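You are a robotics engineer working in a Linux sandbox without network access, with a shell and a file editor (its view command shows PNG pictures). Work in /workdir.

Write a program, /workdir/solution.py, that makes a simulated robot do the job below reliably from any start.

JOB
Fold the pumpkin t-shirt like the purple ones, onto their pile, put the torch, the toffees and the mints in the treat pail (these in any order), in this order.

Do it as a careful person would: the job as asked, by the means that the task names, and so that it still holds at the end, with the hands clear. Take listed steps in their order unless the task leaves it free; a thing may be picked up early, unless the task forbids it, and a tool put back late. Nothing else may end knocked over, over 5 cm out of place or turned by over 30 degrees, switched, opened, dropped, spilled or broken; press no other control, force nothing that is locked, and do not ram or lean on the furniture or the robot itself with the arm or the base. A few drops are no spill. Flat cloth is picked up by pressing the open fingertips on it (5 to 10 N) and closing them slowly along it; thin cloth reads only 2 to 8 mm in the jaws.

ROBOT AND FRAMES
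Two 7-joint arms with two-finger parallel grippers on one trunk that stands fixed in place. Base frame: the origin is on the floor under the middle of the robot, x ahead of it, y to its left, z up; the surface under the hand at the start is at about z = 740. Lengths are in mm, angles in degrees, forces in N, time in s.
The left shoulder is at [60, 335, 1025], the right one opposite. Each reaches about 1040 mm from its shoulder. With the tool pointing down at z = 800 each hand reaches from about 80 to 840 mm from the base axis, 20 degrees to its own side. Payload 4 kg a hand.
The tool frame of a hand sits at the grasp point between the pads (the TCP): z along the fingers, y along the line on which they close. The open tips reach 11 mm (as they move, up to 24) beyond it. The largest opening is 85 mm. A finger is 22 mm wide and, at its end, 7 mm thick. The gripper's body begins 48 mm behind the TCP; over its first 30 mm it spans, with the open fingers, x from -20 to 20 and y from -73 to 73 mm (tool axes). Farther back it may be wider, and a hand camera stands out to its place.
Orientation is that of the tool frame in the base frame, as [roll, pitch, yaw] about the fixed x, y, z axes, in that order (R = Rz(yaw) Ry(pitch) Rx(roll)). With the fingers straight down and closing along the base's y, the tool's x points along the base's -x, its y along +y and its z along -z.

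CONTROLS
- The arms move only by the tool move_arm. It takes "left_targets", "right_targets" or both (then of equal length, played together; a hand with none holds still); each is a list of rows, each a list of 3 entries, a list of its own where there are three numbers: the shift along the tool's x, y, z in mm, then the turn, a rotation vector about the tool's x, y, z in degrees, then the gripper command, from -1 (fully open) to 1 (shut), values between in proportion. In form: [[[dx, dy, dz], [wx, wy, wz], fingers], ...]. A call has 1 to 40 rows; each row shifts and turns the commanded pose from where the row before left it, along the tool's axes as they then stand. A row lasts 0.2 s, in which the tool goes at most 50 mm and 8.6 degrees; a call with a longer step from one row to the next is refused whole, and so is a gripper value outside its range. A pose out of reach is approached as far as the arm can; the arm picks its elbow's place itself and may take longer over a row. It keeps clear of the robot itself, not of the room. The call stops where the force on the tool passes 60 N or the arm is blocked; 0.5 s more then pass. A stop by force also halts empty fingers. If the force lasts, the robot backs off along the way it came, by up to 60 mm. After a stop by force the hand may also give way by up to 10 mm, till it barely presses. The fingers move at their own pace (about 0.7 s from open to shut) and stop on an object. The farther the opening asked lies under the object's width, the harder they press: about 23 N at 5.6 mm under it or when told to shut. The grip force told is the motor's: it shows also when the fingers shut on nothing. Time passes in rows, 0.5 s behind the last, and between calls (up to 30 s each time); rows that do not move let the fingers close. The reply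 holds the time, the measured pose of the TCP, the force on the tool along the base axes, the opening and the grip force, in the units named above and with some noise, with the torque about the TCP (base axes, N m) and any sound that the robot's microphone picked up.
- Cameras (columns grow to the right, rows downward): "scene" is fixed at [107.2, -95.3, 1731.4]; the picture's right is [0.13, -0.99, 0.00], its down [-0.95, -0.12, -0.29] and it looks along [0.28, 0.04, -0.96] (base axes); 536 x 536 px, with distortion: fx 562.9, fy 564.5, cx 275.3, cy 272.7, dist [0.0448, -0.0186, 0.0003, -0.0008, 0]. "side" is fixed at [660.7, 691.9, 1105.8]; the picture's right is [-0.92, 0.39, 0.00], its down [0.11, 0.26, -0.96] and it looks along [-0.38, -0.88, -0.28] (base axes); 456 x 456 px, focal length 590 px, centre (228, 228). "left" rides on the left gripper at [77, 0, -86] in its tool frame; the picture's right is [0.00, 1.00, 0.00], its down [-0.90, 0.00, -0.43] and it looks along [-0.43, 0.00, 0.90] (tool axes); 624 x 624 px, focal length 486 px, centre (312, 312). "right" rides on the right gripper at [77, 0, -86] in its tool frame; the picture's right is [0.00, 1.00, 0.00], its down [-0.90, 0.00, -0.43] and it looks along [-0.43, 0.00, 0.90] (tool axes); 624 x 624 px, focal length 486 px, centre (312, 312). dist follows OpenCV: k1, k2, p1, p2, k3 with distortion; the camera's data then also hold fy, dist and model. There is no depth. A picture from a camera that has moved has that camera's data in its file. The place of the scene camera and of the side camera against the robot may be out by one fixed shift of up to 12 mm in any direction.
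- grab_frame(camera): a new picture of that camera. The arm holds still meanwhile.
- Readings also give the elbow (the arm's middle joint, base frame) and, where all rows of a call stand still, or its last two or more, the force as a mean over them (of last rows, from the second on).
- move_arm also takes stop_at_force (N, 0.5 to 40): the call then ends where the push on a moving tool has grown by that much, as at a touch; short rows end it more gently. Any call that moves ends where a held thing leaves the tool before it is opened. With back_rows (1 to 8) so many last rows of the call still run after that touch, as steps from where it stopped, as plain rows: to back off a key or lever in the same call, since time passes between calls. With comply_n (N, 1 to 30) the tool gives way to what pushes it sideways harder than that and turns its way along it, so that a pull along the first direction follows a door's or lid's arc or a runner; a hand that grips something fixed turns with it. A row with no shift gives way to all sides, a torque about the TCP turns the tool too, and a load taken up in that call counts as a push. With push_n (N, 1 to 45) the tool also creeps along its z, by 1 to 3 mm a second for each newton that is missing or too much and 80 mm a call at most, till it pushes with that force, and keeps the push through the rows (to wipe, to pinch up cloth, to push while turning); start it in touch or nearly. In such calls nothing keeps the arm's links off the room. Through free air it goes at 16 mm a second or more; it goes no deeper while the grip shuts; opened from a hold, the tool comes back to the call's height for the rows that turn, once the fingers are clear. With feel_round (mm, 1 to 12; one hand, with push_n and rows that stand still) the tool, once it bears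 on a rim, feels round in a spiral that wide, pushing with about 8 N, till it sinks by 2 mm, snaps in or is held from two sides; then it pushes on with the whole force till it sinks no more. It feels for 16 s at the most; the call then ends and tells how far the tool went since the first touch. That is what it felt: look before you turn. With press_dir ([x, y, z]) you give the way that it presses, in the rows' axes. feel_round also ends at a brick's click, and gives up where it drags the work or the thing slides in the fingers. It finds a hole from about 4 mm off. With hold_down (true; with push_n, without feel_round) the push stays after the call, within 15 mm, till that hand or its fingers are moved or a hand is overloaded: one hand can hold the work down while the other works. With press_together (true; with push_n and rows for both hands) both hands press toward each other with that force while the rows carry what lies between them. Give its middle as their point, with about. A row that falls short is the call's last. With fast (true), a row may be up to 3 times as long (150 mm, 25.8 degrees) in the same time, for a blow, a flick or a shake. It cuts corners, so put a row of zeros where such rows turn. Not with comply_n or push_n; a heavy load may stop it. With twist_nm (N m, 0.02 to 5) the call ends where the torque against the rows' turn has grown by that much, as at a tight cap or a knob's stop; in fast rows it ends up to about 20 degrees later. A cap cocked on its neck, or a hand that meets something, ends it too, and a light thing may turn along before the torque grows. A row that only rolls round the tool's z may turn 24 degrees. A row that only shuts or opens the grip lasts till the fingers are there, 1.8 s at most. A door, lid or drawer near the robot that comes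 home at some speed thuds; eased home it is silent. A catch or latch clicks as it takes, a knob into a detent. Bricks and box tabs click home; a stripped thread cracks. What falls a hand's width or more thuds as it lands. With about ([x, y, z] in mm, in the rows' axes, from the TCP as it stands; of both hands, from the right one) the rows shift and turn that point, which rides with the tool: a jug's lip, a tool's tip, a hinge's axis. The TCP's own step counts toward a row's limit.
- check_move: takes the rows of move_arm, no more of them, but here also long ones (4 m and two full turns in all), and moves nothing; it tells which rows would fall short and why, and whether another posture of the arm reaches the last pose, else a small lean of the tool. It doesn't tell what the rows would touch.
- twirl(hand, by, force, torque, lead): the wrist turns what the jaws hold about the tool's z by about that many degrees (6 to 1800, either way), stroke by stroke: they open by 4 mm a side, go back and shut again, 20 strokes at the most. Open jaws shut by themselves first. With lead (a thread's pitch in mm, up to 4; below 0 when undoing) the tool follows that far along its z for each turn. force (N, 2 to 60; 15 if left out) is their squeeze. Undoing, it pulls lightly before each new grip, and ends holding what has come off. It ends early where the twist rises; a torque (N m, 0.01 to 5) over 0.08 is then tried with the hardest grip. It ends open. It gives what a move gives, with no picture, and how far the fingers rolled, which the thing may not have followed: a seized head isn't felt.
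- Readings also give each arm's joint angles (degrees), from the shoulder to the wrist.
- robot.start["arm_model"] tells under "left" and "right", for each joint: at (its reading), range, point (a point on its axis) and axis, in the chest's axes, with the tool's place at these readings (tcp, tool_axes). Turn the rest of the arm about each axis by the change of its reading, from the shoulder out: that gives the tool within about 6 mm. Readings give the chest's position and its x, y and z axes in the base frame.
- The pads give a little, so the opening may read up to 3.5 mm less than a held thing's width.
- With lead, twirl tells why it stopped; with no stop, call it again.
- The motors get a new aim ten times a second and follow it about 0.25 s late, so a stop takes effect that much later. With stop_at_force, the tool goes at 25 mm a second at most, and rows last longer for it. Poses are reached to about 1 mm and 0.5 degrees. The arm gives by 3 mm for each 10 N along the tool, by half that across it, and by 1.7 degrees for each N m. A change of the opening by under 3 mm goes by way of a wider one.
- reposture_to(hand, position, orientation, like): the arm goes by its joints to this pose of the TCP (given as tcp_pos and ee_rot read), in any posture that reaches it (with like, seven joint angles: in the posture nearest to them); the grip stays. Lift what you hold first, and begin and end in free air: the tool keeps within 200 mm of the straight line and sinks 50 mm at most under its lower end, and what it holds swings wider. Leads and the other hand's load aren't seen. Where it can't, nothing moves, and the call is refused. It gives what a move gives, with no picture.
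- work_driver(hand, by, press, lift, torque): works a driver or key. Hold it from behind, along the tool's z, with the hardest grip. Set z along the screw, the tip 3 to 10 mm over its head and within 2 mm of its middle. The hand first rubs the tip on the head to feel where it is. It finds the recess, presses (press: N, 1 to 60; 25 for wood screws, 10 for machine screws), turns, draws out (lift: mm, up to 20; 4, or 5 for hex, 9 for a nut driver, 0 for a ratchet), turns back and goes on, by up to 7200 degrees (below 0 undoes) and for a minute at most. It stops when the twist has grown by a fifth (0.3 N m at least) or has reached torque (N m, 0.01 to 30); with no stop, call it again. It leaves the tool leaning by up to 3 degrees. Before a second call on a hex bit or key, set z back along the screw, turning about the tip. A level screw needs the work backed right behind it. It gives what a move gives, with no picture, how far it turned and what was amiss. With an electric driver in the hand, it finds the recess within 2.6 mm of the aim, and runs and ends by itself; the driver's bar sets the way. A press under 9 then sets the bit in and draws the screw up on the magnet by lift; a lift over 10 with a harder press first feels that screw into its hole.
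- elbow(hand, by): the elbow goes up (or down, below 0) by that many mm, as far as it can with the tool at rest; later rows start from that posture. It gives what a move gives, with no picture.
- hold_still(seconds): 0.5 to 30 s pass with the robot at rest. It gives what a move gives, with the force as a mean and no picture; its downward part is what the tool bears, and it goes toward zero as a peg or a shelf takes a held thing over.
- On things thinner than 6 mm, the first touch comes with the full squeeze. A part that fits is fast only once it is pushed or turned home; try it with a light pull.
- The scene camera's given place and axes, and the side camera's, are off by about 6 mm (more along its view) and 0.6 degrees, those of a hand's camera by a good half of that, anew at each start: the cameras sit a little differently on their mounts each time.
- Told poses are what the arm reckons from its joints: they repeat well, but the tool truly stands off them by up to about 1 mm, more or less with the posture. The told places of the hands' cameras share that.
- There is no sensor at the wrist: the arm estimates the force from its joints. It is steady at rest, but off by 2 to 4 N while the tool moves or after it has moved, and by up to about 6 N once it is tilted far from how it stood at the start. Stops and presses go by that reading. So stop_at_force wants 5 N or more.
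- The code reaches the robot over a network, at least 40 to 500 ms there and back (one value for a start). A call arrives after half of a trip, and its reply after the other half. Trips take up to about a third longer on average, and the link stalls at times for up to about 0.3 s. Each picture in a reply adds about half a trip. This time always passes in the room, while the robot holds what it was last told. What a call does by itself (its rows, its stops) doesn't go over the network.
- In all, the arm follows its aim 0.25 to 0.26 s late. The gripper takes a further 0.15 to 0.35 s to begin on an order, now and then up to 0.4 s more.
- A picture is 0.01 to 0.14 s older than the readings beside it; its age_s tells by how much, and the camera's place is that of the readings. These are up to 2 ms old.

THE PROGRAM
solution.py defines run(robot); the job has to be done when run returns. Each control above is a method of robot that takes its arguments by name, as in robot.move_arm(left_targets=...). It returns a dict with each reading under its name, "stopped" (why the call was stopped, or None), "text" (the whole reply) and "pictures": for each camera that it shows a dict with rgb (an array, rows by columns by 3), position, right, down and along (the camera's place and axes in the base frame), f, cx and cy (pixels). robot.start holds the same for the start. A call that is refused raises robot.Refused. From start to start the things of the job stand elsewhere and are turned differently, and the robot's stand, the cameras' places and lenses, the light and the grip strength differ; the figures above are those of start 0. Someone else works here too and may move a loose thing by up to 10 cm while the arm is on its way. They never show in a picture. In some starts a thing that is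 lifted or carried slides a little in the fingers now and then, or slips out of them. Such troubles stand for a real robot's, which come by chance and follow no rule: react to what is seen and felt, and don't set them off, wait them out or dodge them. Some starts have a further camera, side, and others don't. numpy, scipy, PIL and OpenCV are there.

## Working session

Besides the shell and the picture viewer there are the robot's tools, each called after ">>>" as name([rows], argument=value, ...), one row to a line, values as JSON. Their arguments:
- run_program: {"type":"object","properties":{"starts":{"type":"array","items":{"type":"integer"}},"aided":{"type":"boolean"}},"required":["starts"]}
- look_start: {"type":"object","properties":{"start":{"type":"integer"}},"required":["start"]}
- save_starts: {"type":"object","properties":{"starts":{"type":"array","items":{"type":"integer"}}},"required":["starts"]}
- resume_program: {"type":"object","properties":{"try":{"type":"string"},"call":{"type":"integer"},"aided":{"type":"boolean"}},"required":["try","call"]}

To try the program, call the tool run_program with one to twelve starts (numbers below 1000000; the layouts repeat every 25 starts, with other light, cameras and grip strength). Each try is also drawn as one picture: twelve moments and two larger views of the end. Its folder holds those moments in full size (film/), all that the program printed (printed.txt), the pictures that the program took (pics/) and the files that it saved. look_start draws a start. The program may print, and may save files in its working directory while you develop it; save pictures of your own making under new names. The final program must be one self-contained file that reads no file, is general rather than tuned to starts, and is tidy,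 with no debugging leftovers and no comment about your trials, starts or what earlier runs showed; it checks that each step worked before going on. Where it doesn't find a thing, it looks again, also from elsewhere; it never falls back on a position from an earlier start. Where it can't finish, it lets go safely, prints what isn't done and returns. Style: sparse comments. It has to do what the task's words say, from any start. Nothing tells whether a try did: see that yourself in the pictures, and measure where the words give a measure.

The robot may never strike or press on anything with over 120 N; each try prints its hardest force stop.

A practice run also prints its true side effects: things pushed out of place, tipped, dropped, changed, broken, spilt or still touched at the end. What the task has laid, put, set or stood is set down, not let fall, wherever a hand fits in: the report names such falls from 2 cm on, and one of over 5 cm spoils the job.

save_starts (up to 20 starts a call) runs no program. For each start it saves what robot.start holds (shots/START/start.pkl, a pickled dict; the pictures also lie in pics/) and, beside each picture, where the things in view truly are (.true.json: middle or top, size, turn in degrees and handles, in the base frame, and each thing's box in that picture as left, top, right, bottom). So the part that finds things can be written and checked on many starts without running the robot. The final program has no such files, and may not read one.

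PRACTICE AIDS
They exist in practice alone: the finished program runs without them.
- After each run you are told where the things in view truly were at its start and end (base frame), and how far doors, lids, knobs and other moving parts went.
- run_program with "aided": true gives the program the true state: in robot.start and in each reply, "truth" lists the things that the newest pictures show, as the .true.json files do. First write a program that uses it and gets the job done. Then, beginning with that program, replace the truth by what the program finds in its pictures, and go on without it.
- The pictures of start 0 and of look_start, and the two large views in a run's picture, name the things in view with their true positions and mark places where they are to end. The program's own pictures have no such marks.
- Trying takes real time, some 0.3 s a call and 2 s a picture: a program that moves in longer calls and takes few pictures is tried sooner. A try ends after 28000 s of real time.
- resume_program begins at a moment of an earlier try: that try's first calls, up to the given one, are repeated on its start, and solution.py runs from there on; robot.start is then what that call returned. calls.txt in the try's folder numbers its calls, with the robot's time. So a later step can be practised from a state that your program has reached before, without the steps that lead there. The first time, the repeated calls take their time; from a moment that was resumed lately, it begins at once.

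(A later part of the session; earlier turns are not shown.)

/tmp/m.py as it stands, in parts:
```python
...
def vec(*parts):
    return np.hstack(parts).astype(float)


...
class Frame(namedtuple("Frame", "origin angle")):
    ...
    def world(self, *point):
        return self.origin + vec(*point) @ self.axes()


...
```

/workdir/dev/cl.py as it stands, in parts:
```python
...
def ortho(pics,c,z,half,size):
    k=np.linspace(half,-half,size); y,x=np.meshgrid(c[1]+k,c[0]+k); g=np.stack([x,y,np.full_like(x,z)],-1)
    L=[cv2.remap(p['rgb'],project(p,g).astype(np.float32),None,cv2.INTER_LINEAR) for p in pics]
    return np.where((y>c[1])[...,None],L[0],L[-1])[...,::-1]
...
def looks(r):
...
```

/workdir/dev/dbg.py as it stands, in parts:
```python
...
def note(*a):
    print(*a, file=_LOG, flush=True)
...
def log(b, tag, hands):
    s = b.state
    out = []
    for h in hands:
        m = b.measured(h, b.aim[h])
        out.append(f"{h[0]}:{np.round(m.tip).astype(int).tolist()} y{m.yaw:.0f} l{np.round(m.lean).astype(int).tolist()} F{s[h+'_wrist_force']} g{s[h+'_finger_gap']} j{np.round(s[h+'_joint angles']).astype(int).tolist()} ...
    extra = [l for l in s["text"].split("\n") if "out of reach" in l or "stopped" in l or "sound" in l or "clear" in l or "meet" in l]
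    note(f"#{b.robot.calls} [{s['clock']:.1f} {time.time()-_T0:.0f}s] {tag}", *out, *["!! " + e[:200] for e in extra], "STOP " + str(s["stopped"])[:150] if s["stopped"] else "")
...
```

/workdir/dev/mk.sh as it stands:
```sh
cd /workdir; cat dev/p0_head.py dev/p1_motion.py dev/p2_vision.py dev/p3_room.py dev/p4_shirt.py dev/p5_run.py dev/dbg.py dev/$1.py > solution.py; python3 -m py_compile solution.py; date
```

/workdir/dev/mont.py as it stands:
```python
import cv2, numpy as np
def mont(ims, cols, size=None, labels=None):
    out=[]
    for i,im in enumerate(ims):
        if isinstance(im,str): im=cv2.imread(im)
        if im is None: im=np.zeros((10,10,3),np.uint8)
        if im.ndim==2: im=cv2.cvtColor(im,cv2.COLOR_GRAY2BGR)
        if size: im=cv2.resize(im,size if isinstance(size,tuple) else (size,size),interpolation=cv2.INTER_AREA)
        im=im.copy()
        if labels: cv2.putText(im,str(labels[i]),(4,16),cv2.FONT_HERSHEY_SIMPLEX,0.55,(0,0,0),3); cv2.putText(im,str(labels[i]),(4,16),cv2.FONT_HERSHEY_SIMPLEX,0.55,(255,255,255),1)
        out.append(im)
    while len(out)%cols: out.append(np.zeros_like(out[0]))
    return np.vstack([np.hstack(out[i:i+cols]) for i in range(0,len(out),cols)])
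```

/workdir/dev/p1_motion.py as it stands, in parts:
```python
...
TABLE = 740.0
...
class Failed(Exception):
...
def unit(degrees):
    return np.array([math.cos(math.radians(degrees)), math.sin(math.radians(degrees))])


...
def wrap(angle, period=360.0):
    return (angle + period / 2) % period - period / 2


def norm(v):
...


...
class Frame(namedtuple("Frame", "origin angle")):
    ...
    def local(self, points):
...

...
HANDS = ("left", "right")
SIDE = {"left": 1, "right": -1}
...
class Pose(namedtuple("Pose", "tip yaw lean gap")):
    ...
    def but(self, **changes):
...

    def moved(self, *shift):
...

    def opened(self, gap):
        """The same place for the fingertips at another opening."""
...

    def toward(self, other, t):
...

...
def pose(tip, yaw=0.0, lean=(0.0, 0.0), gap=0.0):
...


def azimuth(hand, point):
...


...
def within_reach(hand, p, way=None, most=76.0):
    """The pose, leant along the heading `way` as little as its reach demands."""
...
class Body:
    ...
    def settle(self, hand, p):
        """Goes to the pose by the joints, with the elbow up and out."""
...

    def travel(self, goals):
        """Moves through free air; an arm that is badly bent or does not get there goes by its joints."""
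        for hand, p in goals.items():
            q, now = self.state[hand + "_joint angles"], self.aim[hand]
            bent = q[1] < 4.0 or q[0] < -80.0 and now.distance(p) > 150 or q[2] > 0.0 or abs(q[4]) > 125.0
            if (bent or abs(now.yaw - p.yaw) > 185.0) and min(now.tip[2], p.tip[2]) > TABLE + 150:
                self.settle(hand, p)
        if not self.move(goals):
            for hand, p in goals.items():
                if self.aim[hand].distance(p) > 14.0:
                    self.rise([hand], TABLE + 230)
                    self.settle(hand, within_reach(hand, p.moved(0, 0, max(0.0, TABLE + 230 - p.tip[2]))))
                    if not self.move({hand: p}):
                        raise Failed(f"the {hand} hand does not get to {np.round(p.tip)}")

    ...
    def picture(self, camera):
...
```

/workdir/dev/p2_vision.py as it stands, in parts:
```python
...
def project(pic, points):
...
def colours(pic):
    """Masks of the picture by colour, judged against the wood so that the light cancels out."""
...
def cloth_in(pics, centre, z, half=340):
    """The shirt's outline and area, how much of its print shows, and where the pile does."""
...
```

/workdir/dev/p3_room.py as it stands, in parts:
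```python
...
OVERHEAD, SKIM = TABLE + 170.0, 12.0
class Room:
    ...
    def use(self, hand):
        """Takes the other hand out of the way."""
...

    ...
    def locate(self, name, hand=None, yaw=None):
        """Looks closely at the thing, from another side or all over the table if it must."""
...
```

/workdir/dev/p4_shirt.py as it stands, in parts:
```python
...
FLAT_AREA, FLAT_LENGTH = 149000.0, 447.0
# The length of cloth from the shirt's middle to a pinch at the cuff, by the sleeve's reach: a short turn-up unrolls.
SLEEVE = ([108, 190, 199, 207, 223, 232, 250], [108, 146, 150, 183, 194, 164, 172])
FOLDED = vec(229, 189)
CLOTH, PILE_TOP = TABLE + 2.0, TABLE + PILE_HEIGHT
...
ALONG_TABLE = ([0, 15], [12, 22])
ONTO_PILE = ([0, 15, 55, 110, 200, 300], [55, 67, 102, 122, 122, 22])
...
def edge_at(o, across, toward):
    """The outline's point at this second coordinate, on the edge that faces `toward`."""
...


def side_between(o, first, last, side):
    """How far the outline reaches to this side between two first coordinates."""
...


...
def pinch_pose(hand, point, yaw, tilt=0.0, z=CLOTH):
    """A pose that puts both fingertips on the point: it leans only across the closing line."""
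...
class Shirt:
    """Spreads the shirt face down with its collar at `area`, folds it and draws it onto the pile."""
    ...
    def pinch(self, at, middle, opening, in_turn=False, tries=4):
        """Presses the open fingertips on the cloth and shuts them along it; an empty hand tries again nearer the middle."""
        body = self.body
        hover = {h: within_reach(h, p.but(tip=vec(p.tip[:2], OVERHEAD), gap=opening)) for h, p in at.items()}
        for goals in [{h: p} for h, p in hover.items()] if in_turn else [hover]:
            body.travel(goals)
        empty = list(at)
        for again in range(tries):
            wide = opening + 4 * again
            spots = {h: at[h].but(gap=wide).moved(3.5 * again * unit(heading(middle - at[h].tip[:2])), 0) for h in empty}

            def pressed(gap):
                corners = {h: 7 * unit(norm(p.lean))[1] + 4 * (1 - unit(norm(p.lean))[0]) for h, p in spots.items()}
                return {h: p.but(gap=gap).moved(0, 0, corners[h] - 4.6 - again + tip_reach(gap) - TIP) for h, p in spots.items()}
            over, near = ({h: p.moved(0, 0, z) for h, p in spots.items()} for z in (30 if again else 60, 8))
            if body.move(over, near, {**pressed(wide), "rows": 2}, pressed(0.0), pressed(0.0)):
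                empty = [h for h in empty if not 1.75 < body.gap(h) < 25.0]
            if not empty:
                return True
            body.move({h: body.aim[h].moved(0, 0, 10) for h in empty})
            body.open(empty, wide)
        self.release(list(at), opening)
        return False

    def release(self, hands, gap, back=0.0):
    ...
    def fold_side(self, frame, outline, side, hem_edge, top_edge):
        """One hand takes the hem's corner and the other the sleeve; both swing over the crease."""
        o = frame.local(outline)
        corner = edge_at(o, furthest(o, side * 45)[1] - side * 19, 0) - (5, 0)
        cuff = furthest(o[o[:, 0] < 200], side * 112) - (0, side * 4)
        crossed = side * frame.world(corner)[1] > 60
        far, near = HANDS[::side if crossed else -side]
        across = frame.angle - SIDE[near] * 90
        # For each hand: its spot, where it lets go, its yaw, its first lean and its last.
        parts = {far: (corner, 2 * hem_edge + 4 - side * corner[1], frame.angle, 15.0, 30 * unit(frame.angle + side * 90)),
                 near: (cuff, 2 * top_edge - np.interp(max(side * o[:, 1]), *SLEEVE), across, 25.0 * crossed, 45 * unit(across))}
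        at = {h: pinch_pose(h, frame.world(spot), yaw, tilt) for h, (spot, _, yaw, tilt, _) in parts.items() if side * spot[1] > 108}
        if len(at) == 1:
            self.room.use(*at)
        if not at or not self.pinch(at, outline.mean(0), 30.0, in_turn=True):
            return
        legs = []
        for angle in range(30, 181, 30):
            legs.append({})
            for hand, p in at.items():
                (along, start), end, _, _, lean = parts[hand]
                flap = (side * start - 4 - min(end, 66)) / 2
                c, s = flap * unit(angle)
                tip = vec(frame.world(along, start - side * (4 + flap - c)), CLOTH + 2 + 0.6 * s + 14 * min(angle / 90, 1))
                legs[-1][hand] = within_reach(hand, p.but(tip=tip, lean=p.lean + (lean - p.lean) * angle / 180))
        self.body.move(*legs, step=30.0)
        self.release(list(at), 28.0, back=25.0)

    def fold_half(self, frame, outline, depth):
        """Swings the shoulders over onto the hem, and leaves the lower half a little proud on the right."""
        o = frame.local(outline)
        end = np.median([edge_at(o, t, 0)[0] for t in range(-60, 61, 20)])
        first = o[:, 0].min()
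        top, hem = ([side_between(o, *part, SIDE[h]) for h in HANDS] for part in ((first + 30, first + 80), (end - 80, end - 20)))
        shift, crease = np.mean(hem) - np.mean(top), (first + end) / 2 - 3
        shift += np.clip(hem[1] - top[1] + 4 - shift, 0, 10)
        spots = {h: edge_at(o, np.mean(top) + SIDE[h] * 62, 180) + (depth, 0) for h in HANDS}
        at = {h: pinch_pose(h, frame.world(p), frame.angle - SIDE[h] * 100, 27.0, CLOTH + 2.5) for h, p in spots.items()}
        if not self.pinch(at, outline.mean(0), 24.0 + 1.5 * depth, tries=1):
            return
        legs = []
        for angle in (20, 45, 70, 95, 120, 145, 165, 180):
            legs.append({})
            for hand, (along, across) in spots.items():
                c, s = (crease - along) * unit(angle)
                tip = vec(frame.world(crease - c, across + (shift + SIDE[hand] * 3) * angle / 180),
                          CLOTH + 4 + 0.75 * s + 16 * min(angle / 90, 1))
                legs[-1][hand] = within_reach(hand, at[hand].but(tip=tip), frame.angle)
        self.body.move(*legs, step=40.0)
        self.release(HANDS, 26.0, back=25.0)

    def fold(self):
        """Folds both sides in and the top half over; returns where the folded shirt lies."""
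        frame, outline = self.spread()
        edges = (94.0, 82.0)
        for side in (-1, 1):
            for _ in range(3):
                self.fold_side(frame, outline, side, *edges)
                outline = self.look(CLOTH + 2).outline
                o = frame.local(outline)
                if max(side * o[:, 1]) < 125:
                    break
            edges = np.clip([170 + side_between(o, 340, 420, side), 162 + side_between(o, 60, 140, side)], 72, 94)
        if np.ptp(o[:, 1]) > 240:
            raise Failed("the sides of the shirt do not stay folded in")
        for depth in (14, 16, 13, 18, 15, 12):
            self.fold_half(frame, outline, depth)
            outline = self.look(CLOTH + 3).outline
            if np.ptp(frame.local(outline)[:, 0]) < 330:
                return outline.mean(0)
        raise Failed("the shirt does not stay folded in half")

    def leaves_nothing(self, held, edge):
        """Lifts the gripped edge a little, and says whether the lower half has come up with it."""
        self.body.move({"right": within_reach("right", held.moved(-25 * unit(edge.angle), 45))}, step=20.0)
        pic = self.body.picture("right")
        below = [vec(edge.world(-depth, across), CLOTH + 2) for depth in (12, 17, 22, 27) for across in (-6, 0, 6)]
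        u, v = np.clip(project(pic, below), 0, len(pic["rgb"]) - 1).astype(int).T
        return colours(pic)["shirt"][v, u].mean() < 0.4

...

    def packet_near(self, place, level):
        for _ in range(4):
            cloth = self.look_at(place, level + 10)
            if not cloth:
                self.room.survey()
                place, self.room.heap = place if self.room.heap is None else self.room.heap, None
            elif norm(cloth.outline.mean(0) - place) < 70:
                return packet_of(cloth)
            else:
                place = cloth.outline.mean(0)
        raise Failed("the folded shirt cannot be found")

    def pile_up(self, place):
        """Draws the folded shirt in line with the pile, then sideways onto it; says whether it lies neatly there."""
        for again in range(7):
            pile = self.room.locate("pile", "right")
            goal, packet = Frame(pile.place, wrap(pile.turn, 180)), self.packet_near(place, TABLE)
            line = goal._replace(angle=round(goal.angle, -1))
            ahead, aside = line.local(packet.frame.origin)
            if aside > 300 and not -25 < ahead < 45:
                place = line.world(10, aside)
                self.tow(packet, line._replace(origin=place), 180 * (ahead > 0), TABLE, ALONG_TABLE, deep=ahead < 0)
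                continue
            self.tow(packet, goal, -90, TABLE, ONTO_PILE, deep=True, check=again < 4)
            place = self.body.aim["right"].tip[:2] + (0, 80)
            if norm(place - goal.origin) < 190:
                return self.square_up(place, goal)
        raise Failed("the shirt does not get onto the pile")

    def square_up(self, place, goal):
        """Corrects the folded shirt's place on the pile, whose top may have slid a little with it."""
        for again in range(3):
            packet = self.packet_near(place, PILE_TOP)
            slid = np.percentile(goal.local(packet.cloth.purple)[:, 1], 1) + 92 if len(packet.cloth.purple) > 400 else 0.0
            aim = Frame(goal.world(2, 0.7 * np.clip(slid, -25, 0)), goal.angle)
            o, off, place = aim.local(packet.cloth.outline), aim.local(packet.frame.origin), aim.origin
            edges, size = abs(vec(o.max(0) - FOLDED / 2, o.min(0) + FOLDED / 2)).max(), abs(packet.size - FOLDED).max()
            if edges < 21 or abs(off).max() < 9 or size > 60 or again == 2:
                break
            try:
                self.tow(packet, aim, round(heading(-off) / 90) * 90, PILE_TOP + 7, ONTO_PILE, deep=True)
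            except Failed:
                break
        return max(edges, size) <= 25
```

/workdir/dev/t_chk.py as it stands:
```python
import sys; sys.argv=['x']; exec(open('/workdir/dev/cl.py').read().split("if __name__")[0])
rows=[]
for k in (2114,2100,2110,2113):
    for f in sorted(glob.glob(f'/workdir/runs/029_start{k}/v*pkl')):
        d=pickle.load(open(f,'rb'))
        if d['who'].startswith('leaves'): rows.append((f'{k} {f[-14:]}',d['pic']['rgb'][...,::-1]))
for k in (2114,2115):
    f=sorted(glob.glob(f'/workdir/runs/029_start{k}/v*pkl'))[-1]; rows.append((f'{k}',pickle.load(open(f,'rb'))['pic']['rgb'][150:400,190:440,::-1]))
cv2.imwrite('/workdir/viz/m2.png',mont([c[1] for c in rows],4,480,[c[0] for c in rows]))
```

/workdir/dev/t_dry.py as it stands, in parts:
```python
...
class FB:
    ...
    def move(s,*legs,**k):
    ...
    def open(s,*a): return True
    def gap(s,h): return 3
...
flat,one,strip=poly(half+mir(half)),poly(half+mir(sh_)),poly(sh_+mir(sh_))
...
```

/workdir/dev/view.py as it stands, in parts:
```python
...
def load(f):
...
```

View /workdir/viz/m2.png

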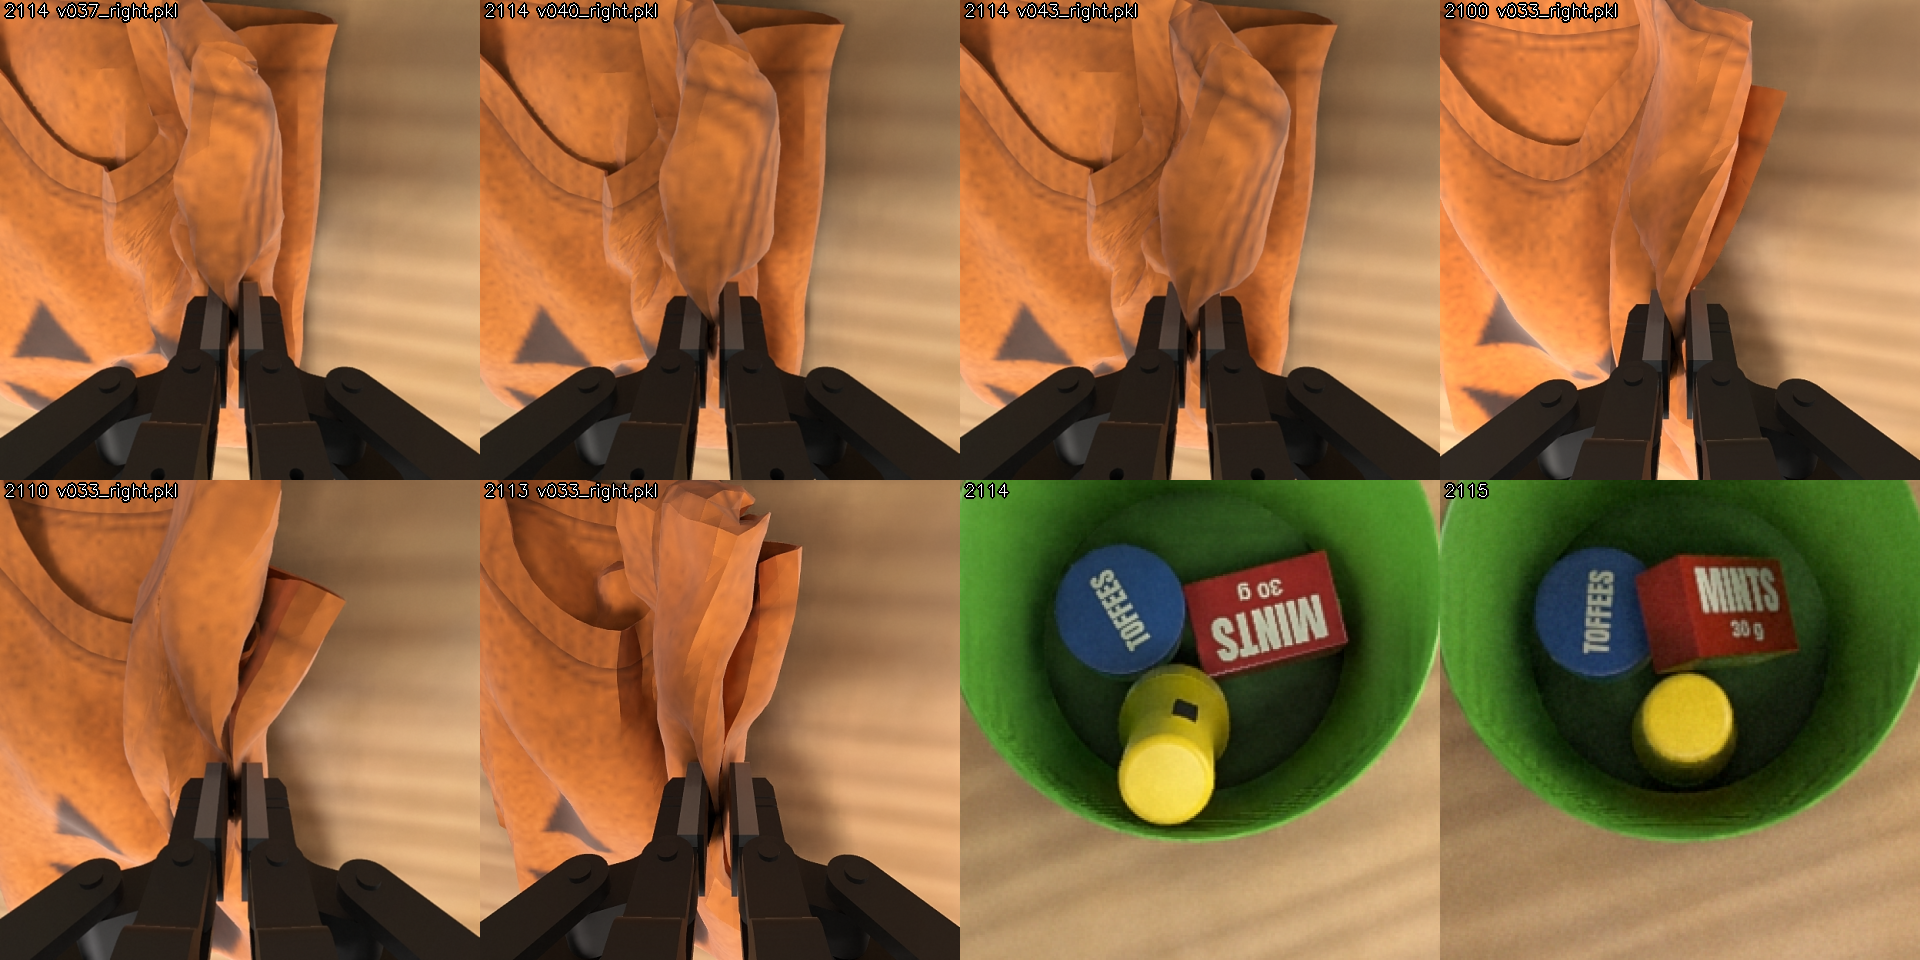

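```bash
cd /workdir; cat > dev/t_blg.py <<'E'
import sys; RUN=sys.argv[1]; KS=eval(sys.argv[2]); sys.argv=['x']; exec(open('/workdir/dev/cl.py').read().split("if __name__")[0])
rows=[]
for k in KS:
    L=looks(f'/workdir/runs/{RUN}_start{k}'); two=[l for l in L if len(l[1])==2]
    n,ps,c,z,h=two[-2]; o=cloth_in(ps,c,744).outline; rows.append((f'{k} sides',ortho(ps[:1],vec(o[:,0].min()+120,o[:,1].mean()),748,135,400)))
    n,ps,c,z,h=two[-1]; o=cloth_in(ps,c,744).outline; rows.append((f'{k} half',ortho(ps[:1],o.mean(0),748,135,400)))
    n,ps,c,z,h=L[-1]; o=cloth_in(ps,c,792).outline; rows.append((f'{k} pile',ortho(ps[:1],o.mean(0),792,135,400)))
cv2.imwrite('/workdir/viz/m2.png',mont([c[1] for c in rows],6,330,[c[0] for c in rows]))
E
python3 dev/t_blg.py 029 "(2113,2115,2101,2102,2100,2107,2117,2110)"
```

```text
(no output)
```

View /workdir/viz/m2.png

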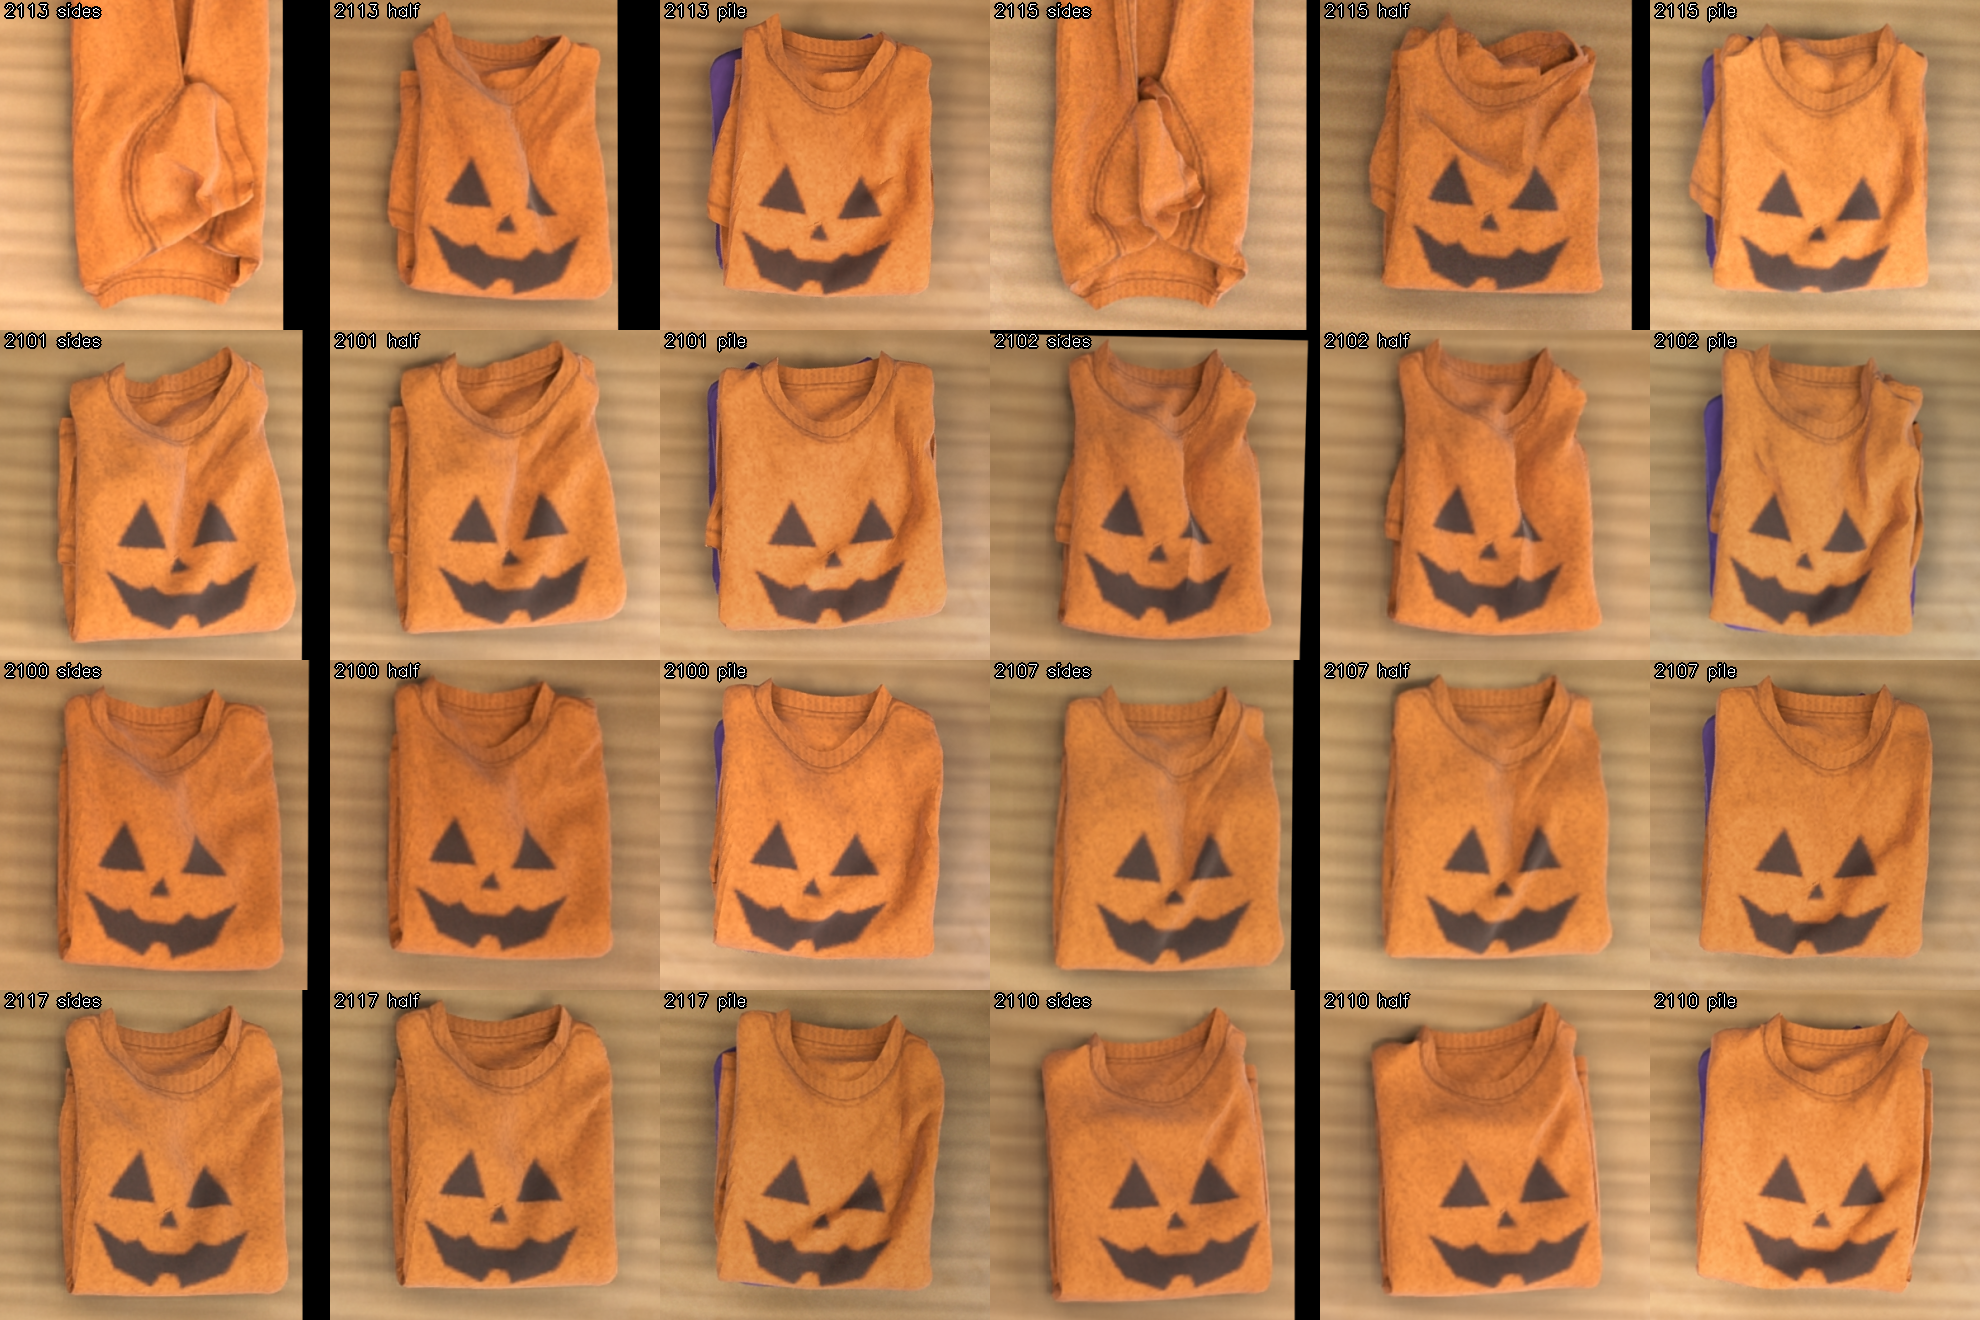

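```bash
cd /workdir; cat > dev/t_cuff.py <<'E'
import re,glob,sys,numpy as np
out=[]
for r in sorted(sum((glob.glob(f'/workdir/runs/{n}_*') for n in sys.argv[1:]),[])):
    L=open(r+'/log.txt').read().split('\n'); prev=None; pin={}; end={}
    for l in L:
        m=re.match(r'SHIRT (u[\d.]+|one|sides).*?\[ *([-\d.]+) +([-\d.]+)\] a([-\d.]+) L\S+ W(\d+),(-\d+) (.*)',l)
        if m:
            sp=eval(m[7]); cur=dict(o=np.array([float(m[2]),float(m[3])]),a=np.radians(float(m[4])),W=(int(m[5]),-int(m[6])),sp=sp)
            if pin and end and m[1] in('one','sides'):
                k=1 if m[1]=='one' else 0; sg=1-2*k
                loc=lambda p:(p[:2]-cur['o'])@np.array([[np.cos(cur['a']),-np.sin(cur['a'])],[np.sin(cur['a']),np.cos(cur['a'])]])
                near=min(pin,key=lambda h:pin[h][0][0]); far=max(pin,key=lambda h:pin[h][0][0])
                e=sg*loc(end[near][0])[1]; res=abs(sp[k][1]); eh=sg*loc(end[far][0])[1]; sh=sg*loc(pin[far][0])[1]
                out.append((prev['W'][k],r[-4:],'LR'[k],abs(prev['sp'][k][2]),pin[near][1],pin[near][2],round(e),res,round(2*res-e),'| hem',pin[far][1],round(2*abs(sp[k][5])-eh-sh)))
            prev=cur; pin={}; end={}
        m=re.match(r'#\d+ \[.*?\] (pinch<fold_side|fold_side<fold)',l)
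        if m:
            for h,p,g in re.findall(r'([lr]):(\[.*?\]).*? g([\d.]+)',l):
                d=pin if m[1][0]=='p' else end; d[h]=(np.array(eval(p),float),float(g),d.get(h,(0,0,0))[2]+1)
for o in sorted(out): print(*o)
E
python3 dev/t_cuff.py 027 028 029
```

```text
190 1656 L 168 3.0 2 60 99 138 | hem 3.7 2
193 2104 L 165 1.9 1 6 95 184 | hem 1.9 -16
194 2115 L 164 3.6 1 15 79 143 | hem 2.7 -5
195 1798 L 165 3.2 2 39 87 135 | hem 3.5 -13
196 1652 L 172 3.1 4 57 89 121 | hem 2.4 -3
196 1856 L 171 5.4 1 12 81 150 | hem 2.4 -6
197 1728 L 174 3.2 2 36 91 146 | hem 4.9 -1
197 1933 L 170 2.5 1 4 86 168 | hem 1.9 -4
199 1731 L 171 3.2 2 36 87 138 | hem 2.4 1
199 2003 L 172 2.6 1 19 90 161 | hem 2.6 -14
199 2059 L 174 2.7 1 -3 78 159 | hem 2.0 -15
201 2114 R 182 2.0 1 5 101 197 | hem 4.0 -6
202 2119 L 183 2.1 1 16 107 198 | hem 2.5 3
206 1805 L 179 1.9 1 28 110 192 | hem 3.1 3
208 1686 L 180 1.9 3 64 104 144 | hem 2.4 9
208 2113 L 175 2.4 1 -31 67 165 | hem 2.8 -27
208 2114 L 182 2.0 1 -42 80 202 | hem 3.6 -5
208 2118 R 178 2.3 1 -21 74 169 | hem 4.9 -11
209 2102 L 185 2.9 1 -29 73 175 | hem 2.4 -15
212 1986 L 180 1.9 1 25 110 195 | hem 2.9 -2
213 1849 L 181 2.4 1 -10 93 196 | hem 3.1 7
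213 2059 R 182 2.4 1 13 112 211 | hem 3.6 -4
213 2110 R 205 3.8 1 -24 69 162 | hem 2.8 -25
216 1783 L 177 2.5 2 19 99 179 | hem 2.9 -12
217 1986 R 185 3.1 3 9 71 133 | hem 2.9 17
218 1916 L 182 2.3 1 8 101 194 | hem 3.7 -7
223 1849 R 178 2.4 1 11 106 201 | hem 4.3 6
226 2119 R 204 2.5 1 -21 71 163 | hem 3.6 -17
230 1770 L 210 3.3 4 4 85 166 | hem 3.6 -11
232 1695 L 213 4.5 2 15 83 151 | hem 3.8 -14
232 2037 L 215 3.5 1 -10 74 158 | hem 3.2 -6
232 2107 L 204 3.2 1 -16 73 162 | hem 3.5 -5
232 2113 R 215 3.6 1 -2 84 170 | hem 2.4 -8
236 2102 R 211 2.4 1 -2 81 164 | hem 1.9 -8
239 1721 L 218 3.7 2 10 92 174 | hem 2.8 -2
240 2110 L 216 3.5 1 12 94 176 | hem 2.8 -5
241 1895 L 218 4.0 1 -6 83 172 | hem 2.9 -3
241 2003 R 218 3.3 1 4 78 152 | hem 2.6 -24
241 2037 R 214 2.4 1 4 86 168 | hem 1.9 -6
241 2100 L 220 3.6 1 -25 74 173 | hem 2.0 -4
242 1895 R 217 2.5 1 0 84 168 | hem 2.5 -7
242 1916 R 219 2.8 1 2 84 166 | hem 3.2 -24
242 2101 L 216 3.6 1 -11 75 161 | hem 4.0 -4
243 1856 R 215 3.7 1 1 82 163 | hem 3.7 -8
243 2101 R 218 3.6 1 -7 80 167 | hem 2.5 -6
244 1766 L 216 3.1 2 -5 77 159 | hem 2.4 3
244 2100 R 222 3.2 1 -4 95 194 | hem 4.0 1
245 2115 R 220 3.1 1 -7 78 163 | hem 4.0 -8
245 2117 L 221 3.6 1 -24 78 180 | hem 2.9 -8
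245 2117 R 217 3.2 1 -7 87 181 | hem 4.3 1
246 1933 R 222 2.5 1 0 88 176 | hem 2.8 -17
247 1805 R 221 2.8 1 -3 74 151 | hem 4.0 -18
247 2104 R 218 2.9 1 -8 82 172 | hem 2.9 -7
247 2107 R 219 3.2 1 -7 86 179 | hem 2.0 -15
```

```bash
cd /workdir; cat > dev/t_chk2.py <<'E'
import sys,re; RUN=sys.argv[1]; sys.argv=['x']; exec(open('/workdir/dev/cl.py').read().split("if __name__")[0])
for r in sorted(glob.glob(f'/workdir/runs/{RUN}_*')):
    fr=re.findall(r'both (\w+) Frame\(origin=array\(\[ *([-\d.]+) *, *([-\d.]+) *\]\), angle=([-\d.]+)\) ([\d.]+)',open(r+'/log.txt').read())
    ds=[d for d in (pickle.load(open(f,'rb')) for f in sorted(glob.glob(r+'/v*pkl'))) if d['who'].startswith('leaves')]
    for (ok,x,y,a,g),d in zip(fr,ds):
        e=Frame(vec(float(x),float(y)),float(a)); pic=d['pic']; out=[]
        for across in (0,12):
            u,v=np.clip(project(pic,[vec(e.world(-k,across),744) for k in range(0,60,2)]),0,623).astype(int).T
            out.append(''.join('#' if colours(pic)['shirt'][b,a] else '.' if colours(pic)['wood'][b,a] else 'f' for a,b in zip(u,v)))
        print(r[-4:],ok[0],g,*out)
E
python3 dev/t_chk2.py 029
```

```text
2100 T 5.2 ....................########## ..................############
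2101 T 7.2 ...................########### ...............f##############
2102 T 6.0 ....................########## ..................############
2104 T 6.7 ....................f######### .....................f########
2107 T 6.8 ...................########### ................######f#######
2110 T 4.9 ....................f######### ...................###########
2113 T 7.2 ......................######## ...................###########
2114 F 3.6 ...........################### ...........###################
2114 F 3.6 .......####################### .......#######################
2114 F 4.3 .....######################### .....#########################
2115 T 5.7 .................f.ff######### ..................############
2117 T 6.1 ....................ff######## ....................##########
2119 T 6.8 .................ff.f..####### ...................ff#########
```

```bash
cd /workdir; cp dev/p4_shirt.py dev/old_p4e.py; python3 - <<'E'
p='dev/p4_shirt.py'; s=open(p).read()
def rep(a,b):
    global s
    assert s.count(a)==1,(s.count(a),a); s=s.replace(a,b)
rep('''# The length of cloth from the shirt's middle to a pinch at the cuff, by the sleeve's reach: a short turn-up unrolls.
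SLEEVE = ([108, 190, 199, 207, 223, 232, 250], [108, 146, 150, 183, 194, 164, 172])
''','')
rep('''        for goals in [{h: p} for h, p in hover.items()] if in_turn else [hover]:
            body.travel(goals)
''','''        if in_turn:
            for hand, p in hover.items():
                body.travel({hand: p})
                body.keep_elbow_out(hand)
        else:
            body.travel(hover)
''')
i=s.index("        # For each hand: its spot"); j=s.index("        self.body.move(*legs, step=30.0)")
s=s[:i]+'''        # For each hand: its spot, its yaw, its first lean and its last.
        parts = {far: (corner, frame.angle, 15.0, 30 * unit(frame.angle + side * 90)),
                 near: (cuff, across, 25.0 * crossed, 45 * unit(across))}
        at = {h: pinch_pose(h, frame.world(spot), yaw, tilt) for h, (spot, yaw, tilt, _) in parts.items() if side * spot[1] > 108}
        if len(at) == 1:
            self.room.use(*at)
        if not at or not self.pinch(at, outline.mean(0), 30.0, in_turn=True):
            return
        # A turned-up cuff unrolls from a thin pinch, and stays rolled in a thick one.
        turned_up = side * side_between(o, 150, 170, side) < 197
        sleeve = np.interp(self.body.gap(near), (2.1, 3.2), (194, 145)) if turned_up else 167
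        ends = {far: 2 * hem_edge + 6 - side * corner[1], near: 2 * top_edge - min(sleeve, side * cuff[1] + 10)}
        legs = []
        for angle in range(30, 181, 30):
            legs.append({})
            for hand, p in at.items():
                (along, start), _, _, lean = parts[hand]
                flap = (side * start - 4 - min(ends[hand], 66)) / 2
                c, s = flap * unit(angle)
                tip = vec(frame.world(along, start - side * (4 + flap - c)), CLOTH + 2 + 0.6 * s + 14 * min(angle / 90, 1))
                legs[-1][hand] = within_reach(hand, p.but(tip=tip, lean=p.lean + (lean - p.lean) * angle / 180))
'''+s[j:]
rep("(first + end) / 2 - 3","(first + end) / 2 - 5")
rep('''        spots = {h: edge_at(o, np.mean(top) + SIDE[h] * 62, 180) + (depth, 0) for h in HANDS}''',
'''        half = np.clip(np.ptp(top) / 2 - 20, 56, 64)
        spots = {h: edge_at(o, np.mean(top) + SIDE[h] * half, 180) + (depth, 0) for h in HANDS}''')
rep("edges = (94.0, 82.0)","edges = (93.0, 84.0)")
rep("[170 + side_between(o, 340, 420, side), 162 + side_between(o, 60, 140, side)], 72, 94","[171 + side_between(o, 340, 420, side), 168 + side_between(o, 60, 140, side)], 73, 94")
i=s.index("    def leaves_nothing("); j=s.index("    def packet_near")
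s=s[:i]+'''    def holds_both_halves(self, held, outward):
        """Lifts the gripped edge a little, and looks whether the lower half has stayed on the table."""
        self.body.move({"right": within_reach("right", held.moved(-25 * unit(outward), 45))}, step=20.0)
        pic = self.body.picture("right")
        below = [vec(Frame(held.tip[:2], outward).world(*p), CLOTH + 2) for p in itertools.product((2, -1, -4), (-6, 0, 6))]
        u, v = np.clip(project(pic, below), 0, len(pic["rgb"]) - 1).astype(int).T
        return colours(pic)["shirt"][v, u].mean() < 0.3

    def tow(self, packet, goal, edge, level, heights, scoop, opening=46.0, check=False):
        """Draws the folded shirt to the goal by one edge; to scoop, one fingertip pins it while the other closes in."""
        body, hand = self.body, "right"
        here, there = (Frame(f.origin, f.angle + edge) for f in (packet.frame, goal))
        rim = edge_at(here.local(packet.cloth.outline), 0, 0)[0]
        way = azimuth(hand, there.origin)
        yaw = way + wrap(here.angle + 90 - way, 180)
        last = within_reach(hand, pose(vec(there.world(rim, 0), level + 30), yaw), yaw)
        at = pinch_pose(hand, here.world(rim + 14 - opening / 2, 0), yaw, last.lean @ unit(yaw), level)
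        at = at.moved(0, 0, 6 * unit(norm(at.lean))[1]).but(lean=at.lean - 10 * unit(here.angle))

        def closed(gap):
            return at.opened(gap).moved(scoop * (gap - opening) / 2 * unit(here.angle), 0.09 * gap - 2 if scoop else 3)
        start, legs = closed(9).but(gap=0.0), []
        end = there.world(here.local(start.tip[:2]) + (9 * scoop, 0))
        finish, span = start.but(tip=vec(end, level), yaw=start.yaw + there.angle - here.angle), norm(end - start.tip[:2])
        for rest in [max(span - 15, span / 2)] + [r for r in heights[0][::-1] if r < max(span - 20, 1)]:
            p = start.toward(finish, 1 - rest / span)
            legs.append({hand: within_reach(hand, p.but(tip=vec(p.tip[:2], TABLE + np.interp(rest, *heights))))})
        body.travel({hand: within_reach(hand, at.but(tip=vec(at.tip[:2], OVERHEAD), gap=opening))})
        body.move(*({hand: closed(opening).moved(0, 0, z), "rows": 2} for z in (30, 0)),
                  *({hand: closed(gap)} for gap in np.arange(opening - 8, 11, -8)), {hand: start, "rows": 3})
        held = 2.0 < body.gap(hand) < 30.0
        if held and check and not self.holds_both_halves(start, here.angle):
            held = False
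            body.move({hand: start.moved(-4 * unit(here.angle), 12)}, step=20.0)
        if held:
            body.move(*legs, step=20.0)
        body.move({hand: body.aim[hand].but(gap=30.0).moved(10 * scoop * unit(there.angle), 0), "rows": 2})
        self.release([hand], 30.0, back=25.0)
        return held

'''+s[j:]
i=s.index("    def pile_up"); j=s.index("    def square_up")
s=s[:i]+'''    def pile_up(self, place):
        """Draws the folded shirt in line with the pile, then sideways onto it; says whether it lies neatly there."""
        misses = 0
        for _ in range(8):
            pile = self.room.locate("pile", "right")
            goal, packet = Frame(pile.place, wrap(pile.turn, 180)), self.packet_near(place, TABLE)
            line = goal._replace(angle=round(goal.angle, -1))
            ahead, aside = line.local(packet.frame.origin)
            opening = min(46.0 + 16 * misses, 78.0)
            if aside > 300 and not -25 < ahead < 45:
                place = line.world(10, aside)
                misses += not self.tow(packet, line._replace(origin=place), 180 * (ahead > 0), TABLE, ALONG_TABLE, ahead < 0, opening)
                continue
            misses += not self.tow(packet, goal, -90, TABLE, ONTO_PILE, True, opening, check=misses < 3)
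            place = self.body.aim["right"].tip[:2] + (0, 80)
            if norm(place - goal.origin) < 190:
                return self.square_up(place, goal)
        raise Failed("the shirt does not get onto the pile")

'''+s[j:]
rep("ONTO_PILE, deep=True)","ONTO_PILE, scoop=True)")
open(p,'w').write(s)
p='dev/p1_motion.py'; s=open(p).read()
rep('''    def travel(self, goals):''','''    def keep_elbow_out(self, hand):
        """An arm that reaches across leaves room for the other one."""
        q = self.state[hand + "_joint angles"]
        if q[0] > 10.0 and q[2] > -22.0:
            self.settle(hand, self.aim[hand])

    def travel(self, goals):''')
open(p,'w').write(s)
E
cat > dev/e23.py <<'E'
_ln = Shirt.holds_both_halves
def _lln(self, held, outward):
    r = _ln(self, held, outward); note("SHIRT both", r, Frame(held.tip[:2] + 26 * unit(outward), outward), self.body.gap("right")); return r
Shirt.holds_both_halves = _lln
E
cat dev/ecommon.py dev/e23.py > /tmp/e && mv /tmp/e dev/e23.py
sed -i 's/^Shirt.leaves_nothing=.*/    def keep_elbow_out(s,h): pass\nShirt.holds_both_halves=lambda *a:True/' dev/t_dry.py; sed -i "s/startswith('leaves')/startswith('holds')/" dev/t_chk2.py dev/t_chk.py
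python3 dev/t_dry.py; sh dev/mk.sh e23
```

```text
325 0 (555, -585) ok 0 0 45.0 Pose(tip=array([ 649., -585.,  795.]), yaw=-89.99999999999999, lean=array([-10.,   0.]), gap=0.0)
327 150 (555, -235) ok 0 0 45.0 Pose(tip=array([ 649., -235.,  795.]), yaw=90.0, lean=array([-10.,   0.]), gap=0.0)
427 -155 (655, -835) ok 0 1 45.0 Pose(tip=array([ 657., -912.,  795.]), yaw=0.0, lean=array([45.,  5.]), gap=0.0)
427 0 (655, -535) ok 0 0 48.44202385568573 Pose(tip=array([ 749., -535.,  795.]), yaw=-90.00000000000001, lean=array([ -3., -35.]), gap=0.0)
325 -105 (455, -735) ok 0 0 45.0 Pose(tip=array([ 549., -735.,  795.]), yaw=-90.0, lean=array([-10.,   0.]), gap=0.0)
427 -75 (655, -735) ok 0 1 52.45194970582292 Pose(tip=array([ 657., -812.,  795.]), yaw=0.0, lean=array([21.,  7.]), gap=0.0)
325 0 (455, -835) ok 0 0 45.0 Pose(tip=array([ 549., -835.,  795.]), yaw=-90.0, lean=array([-7., -9.]), gap=0.0)
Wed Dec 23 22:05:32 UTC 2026
```

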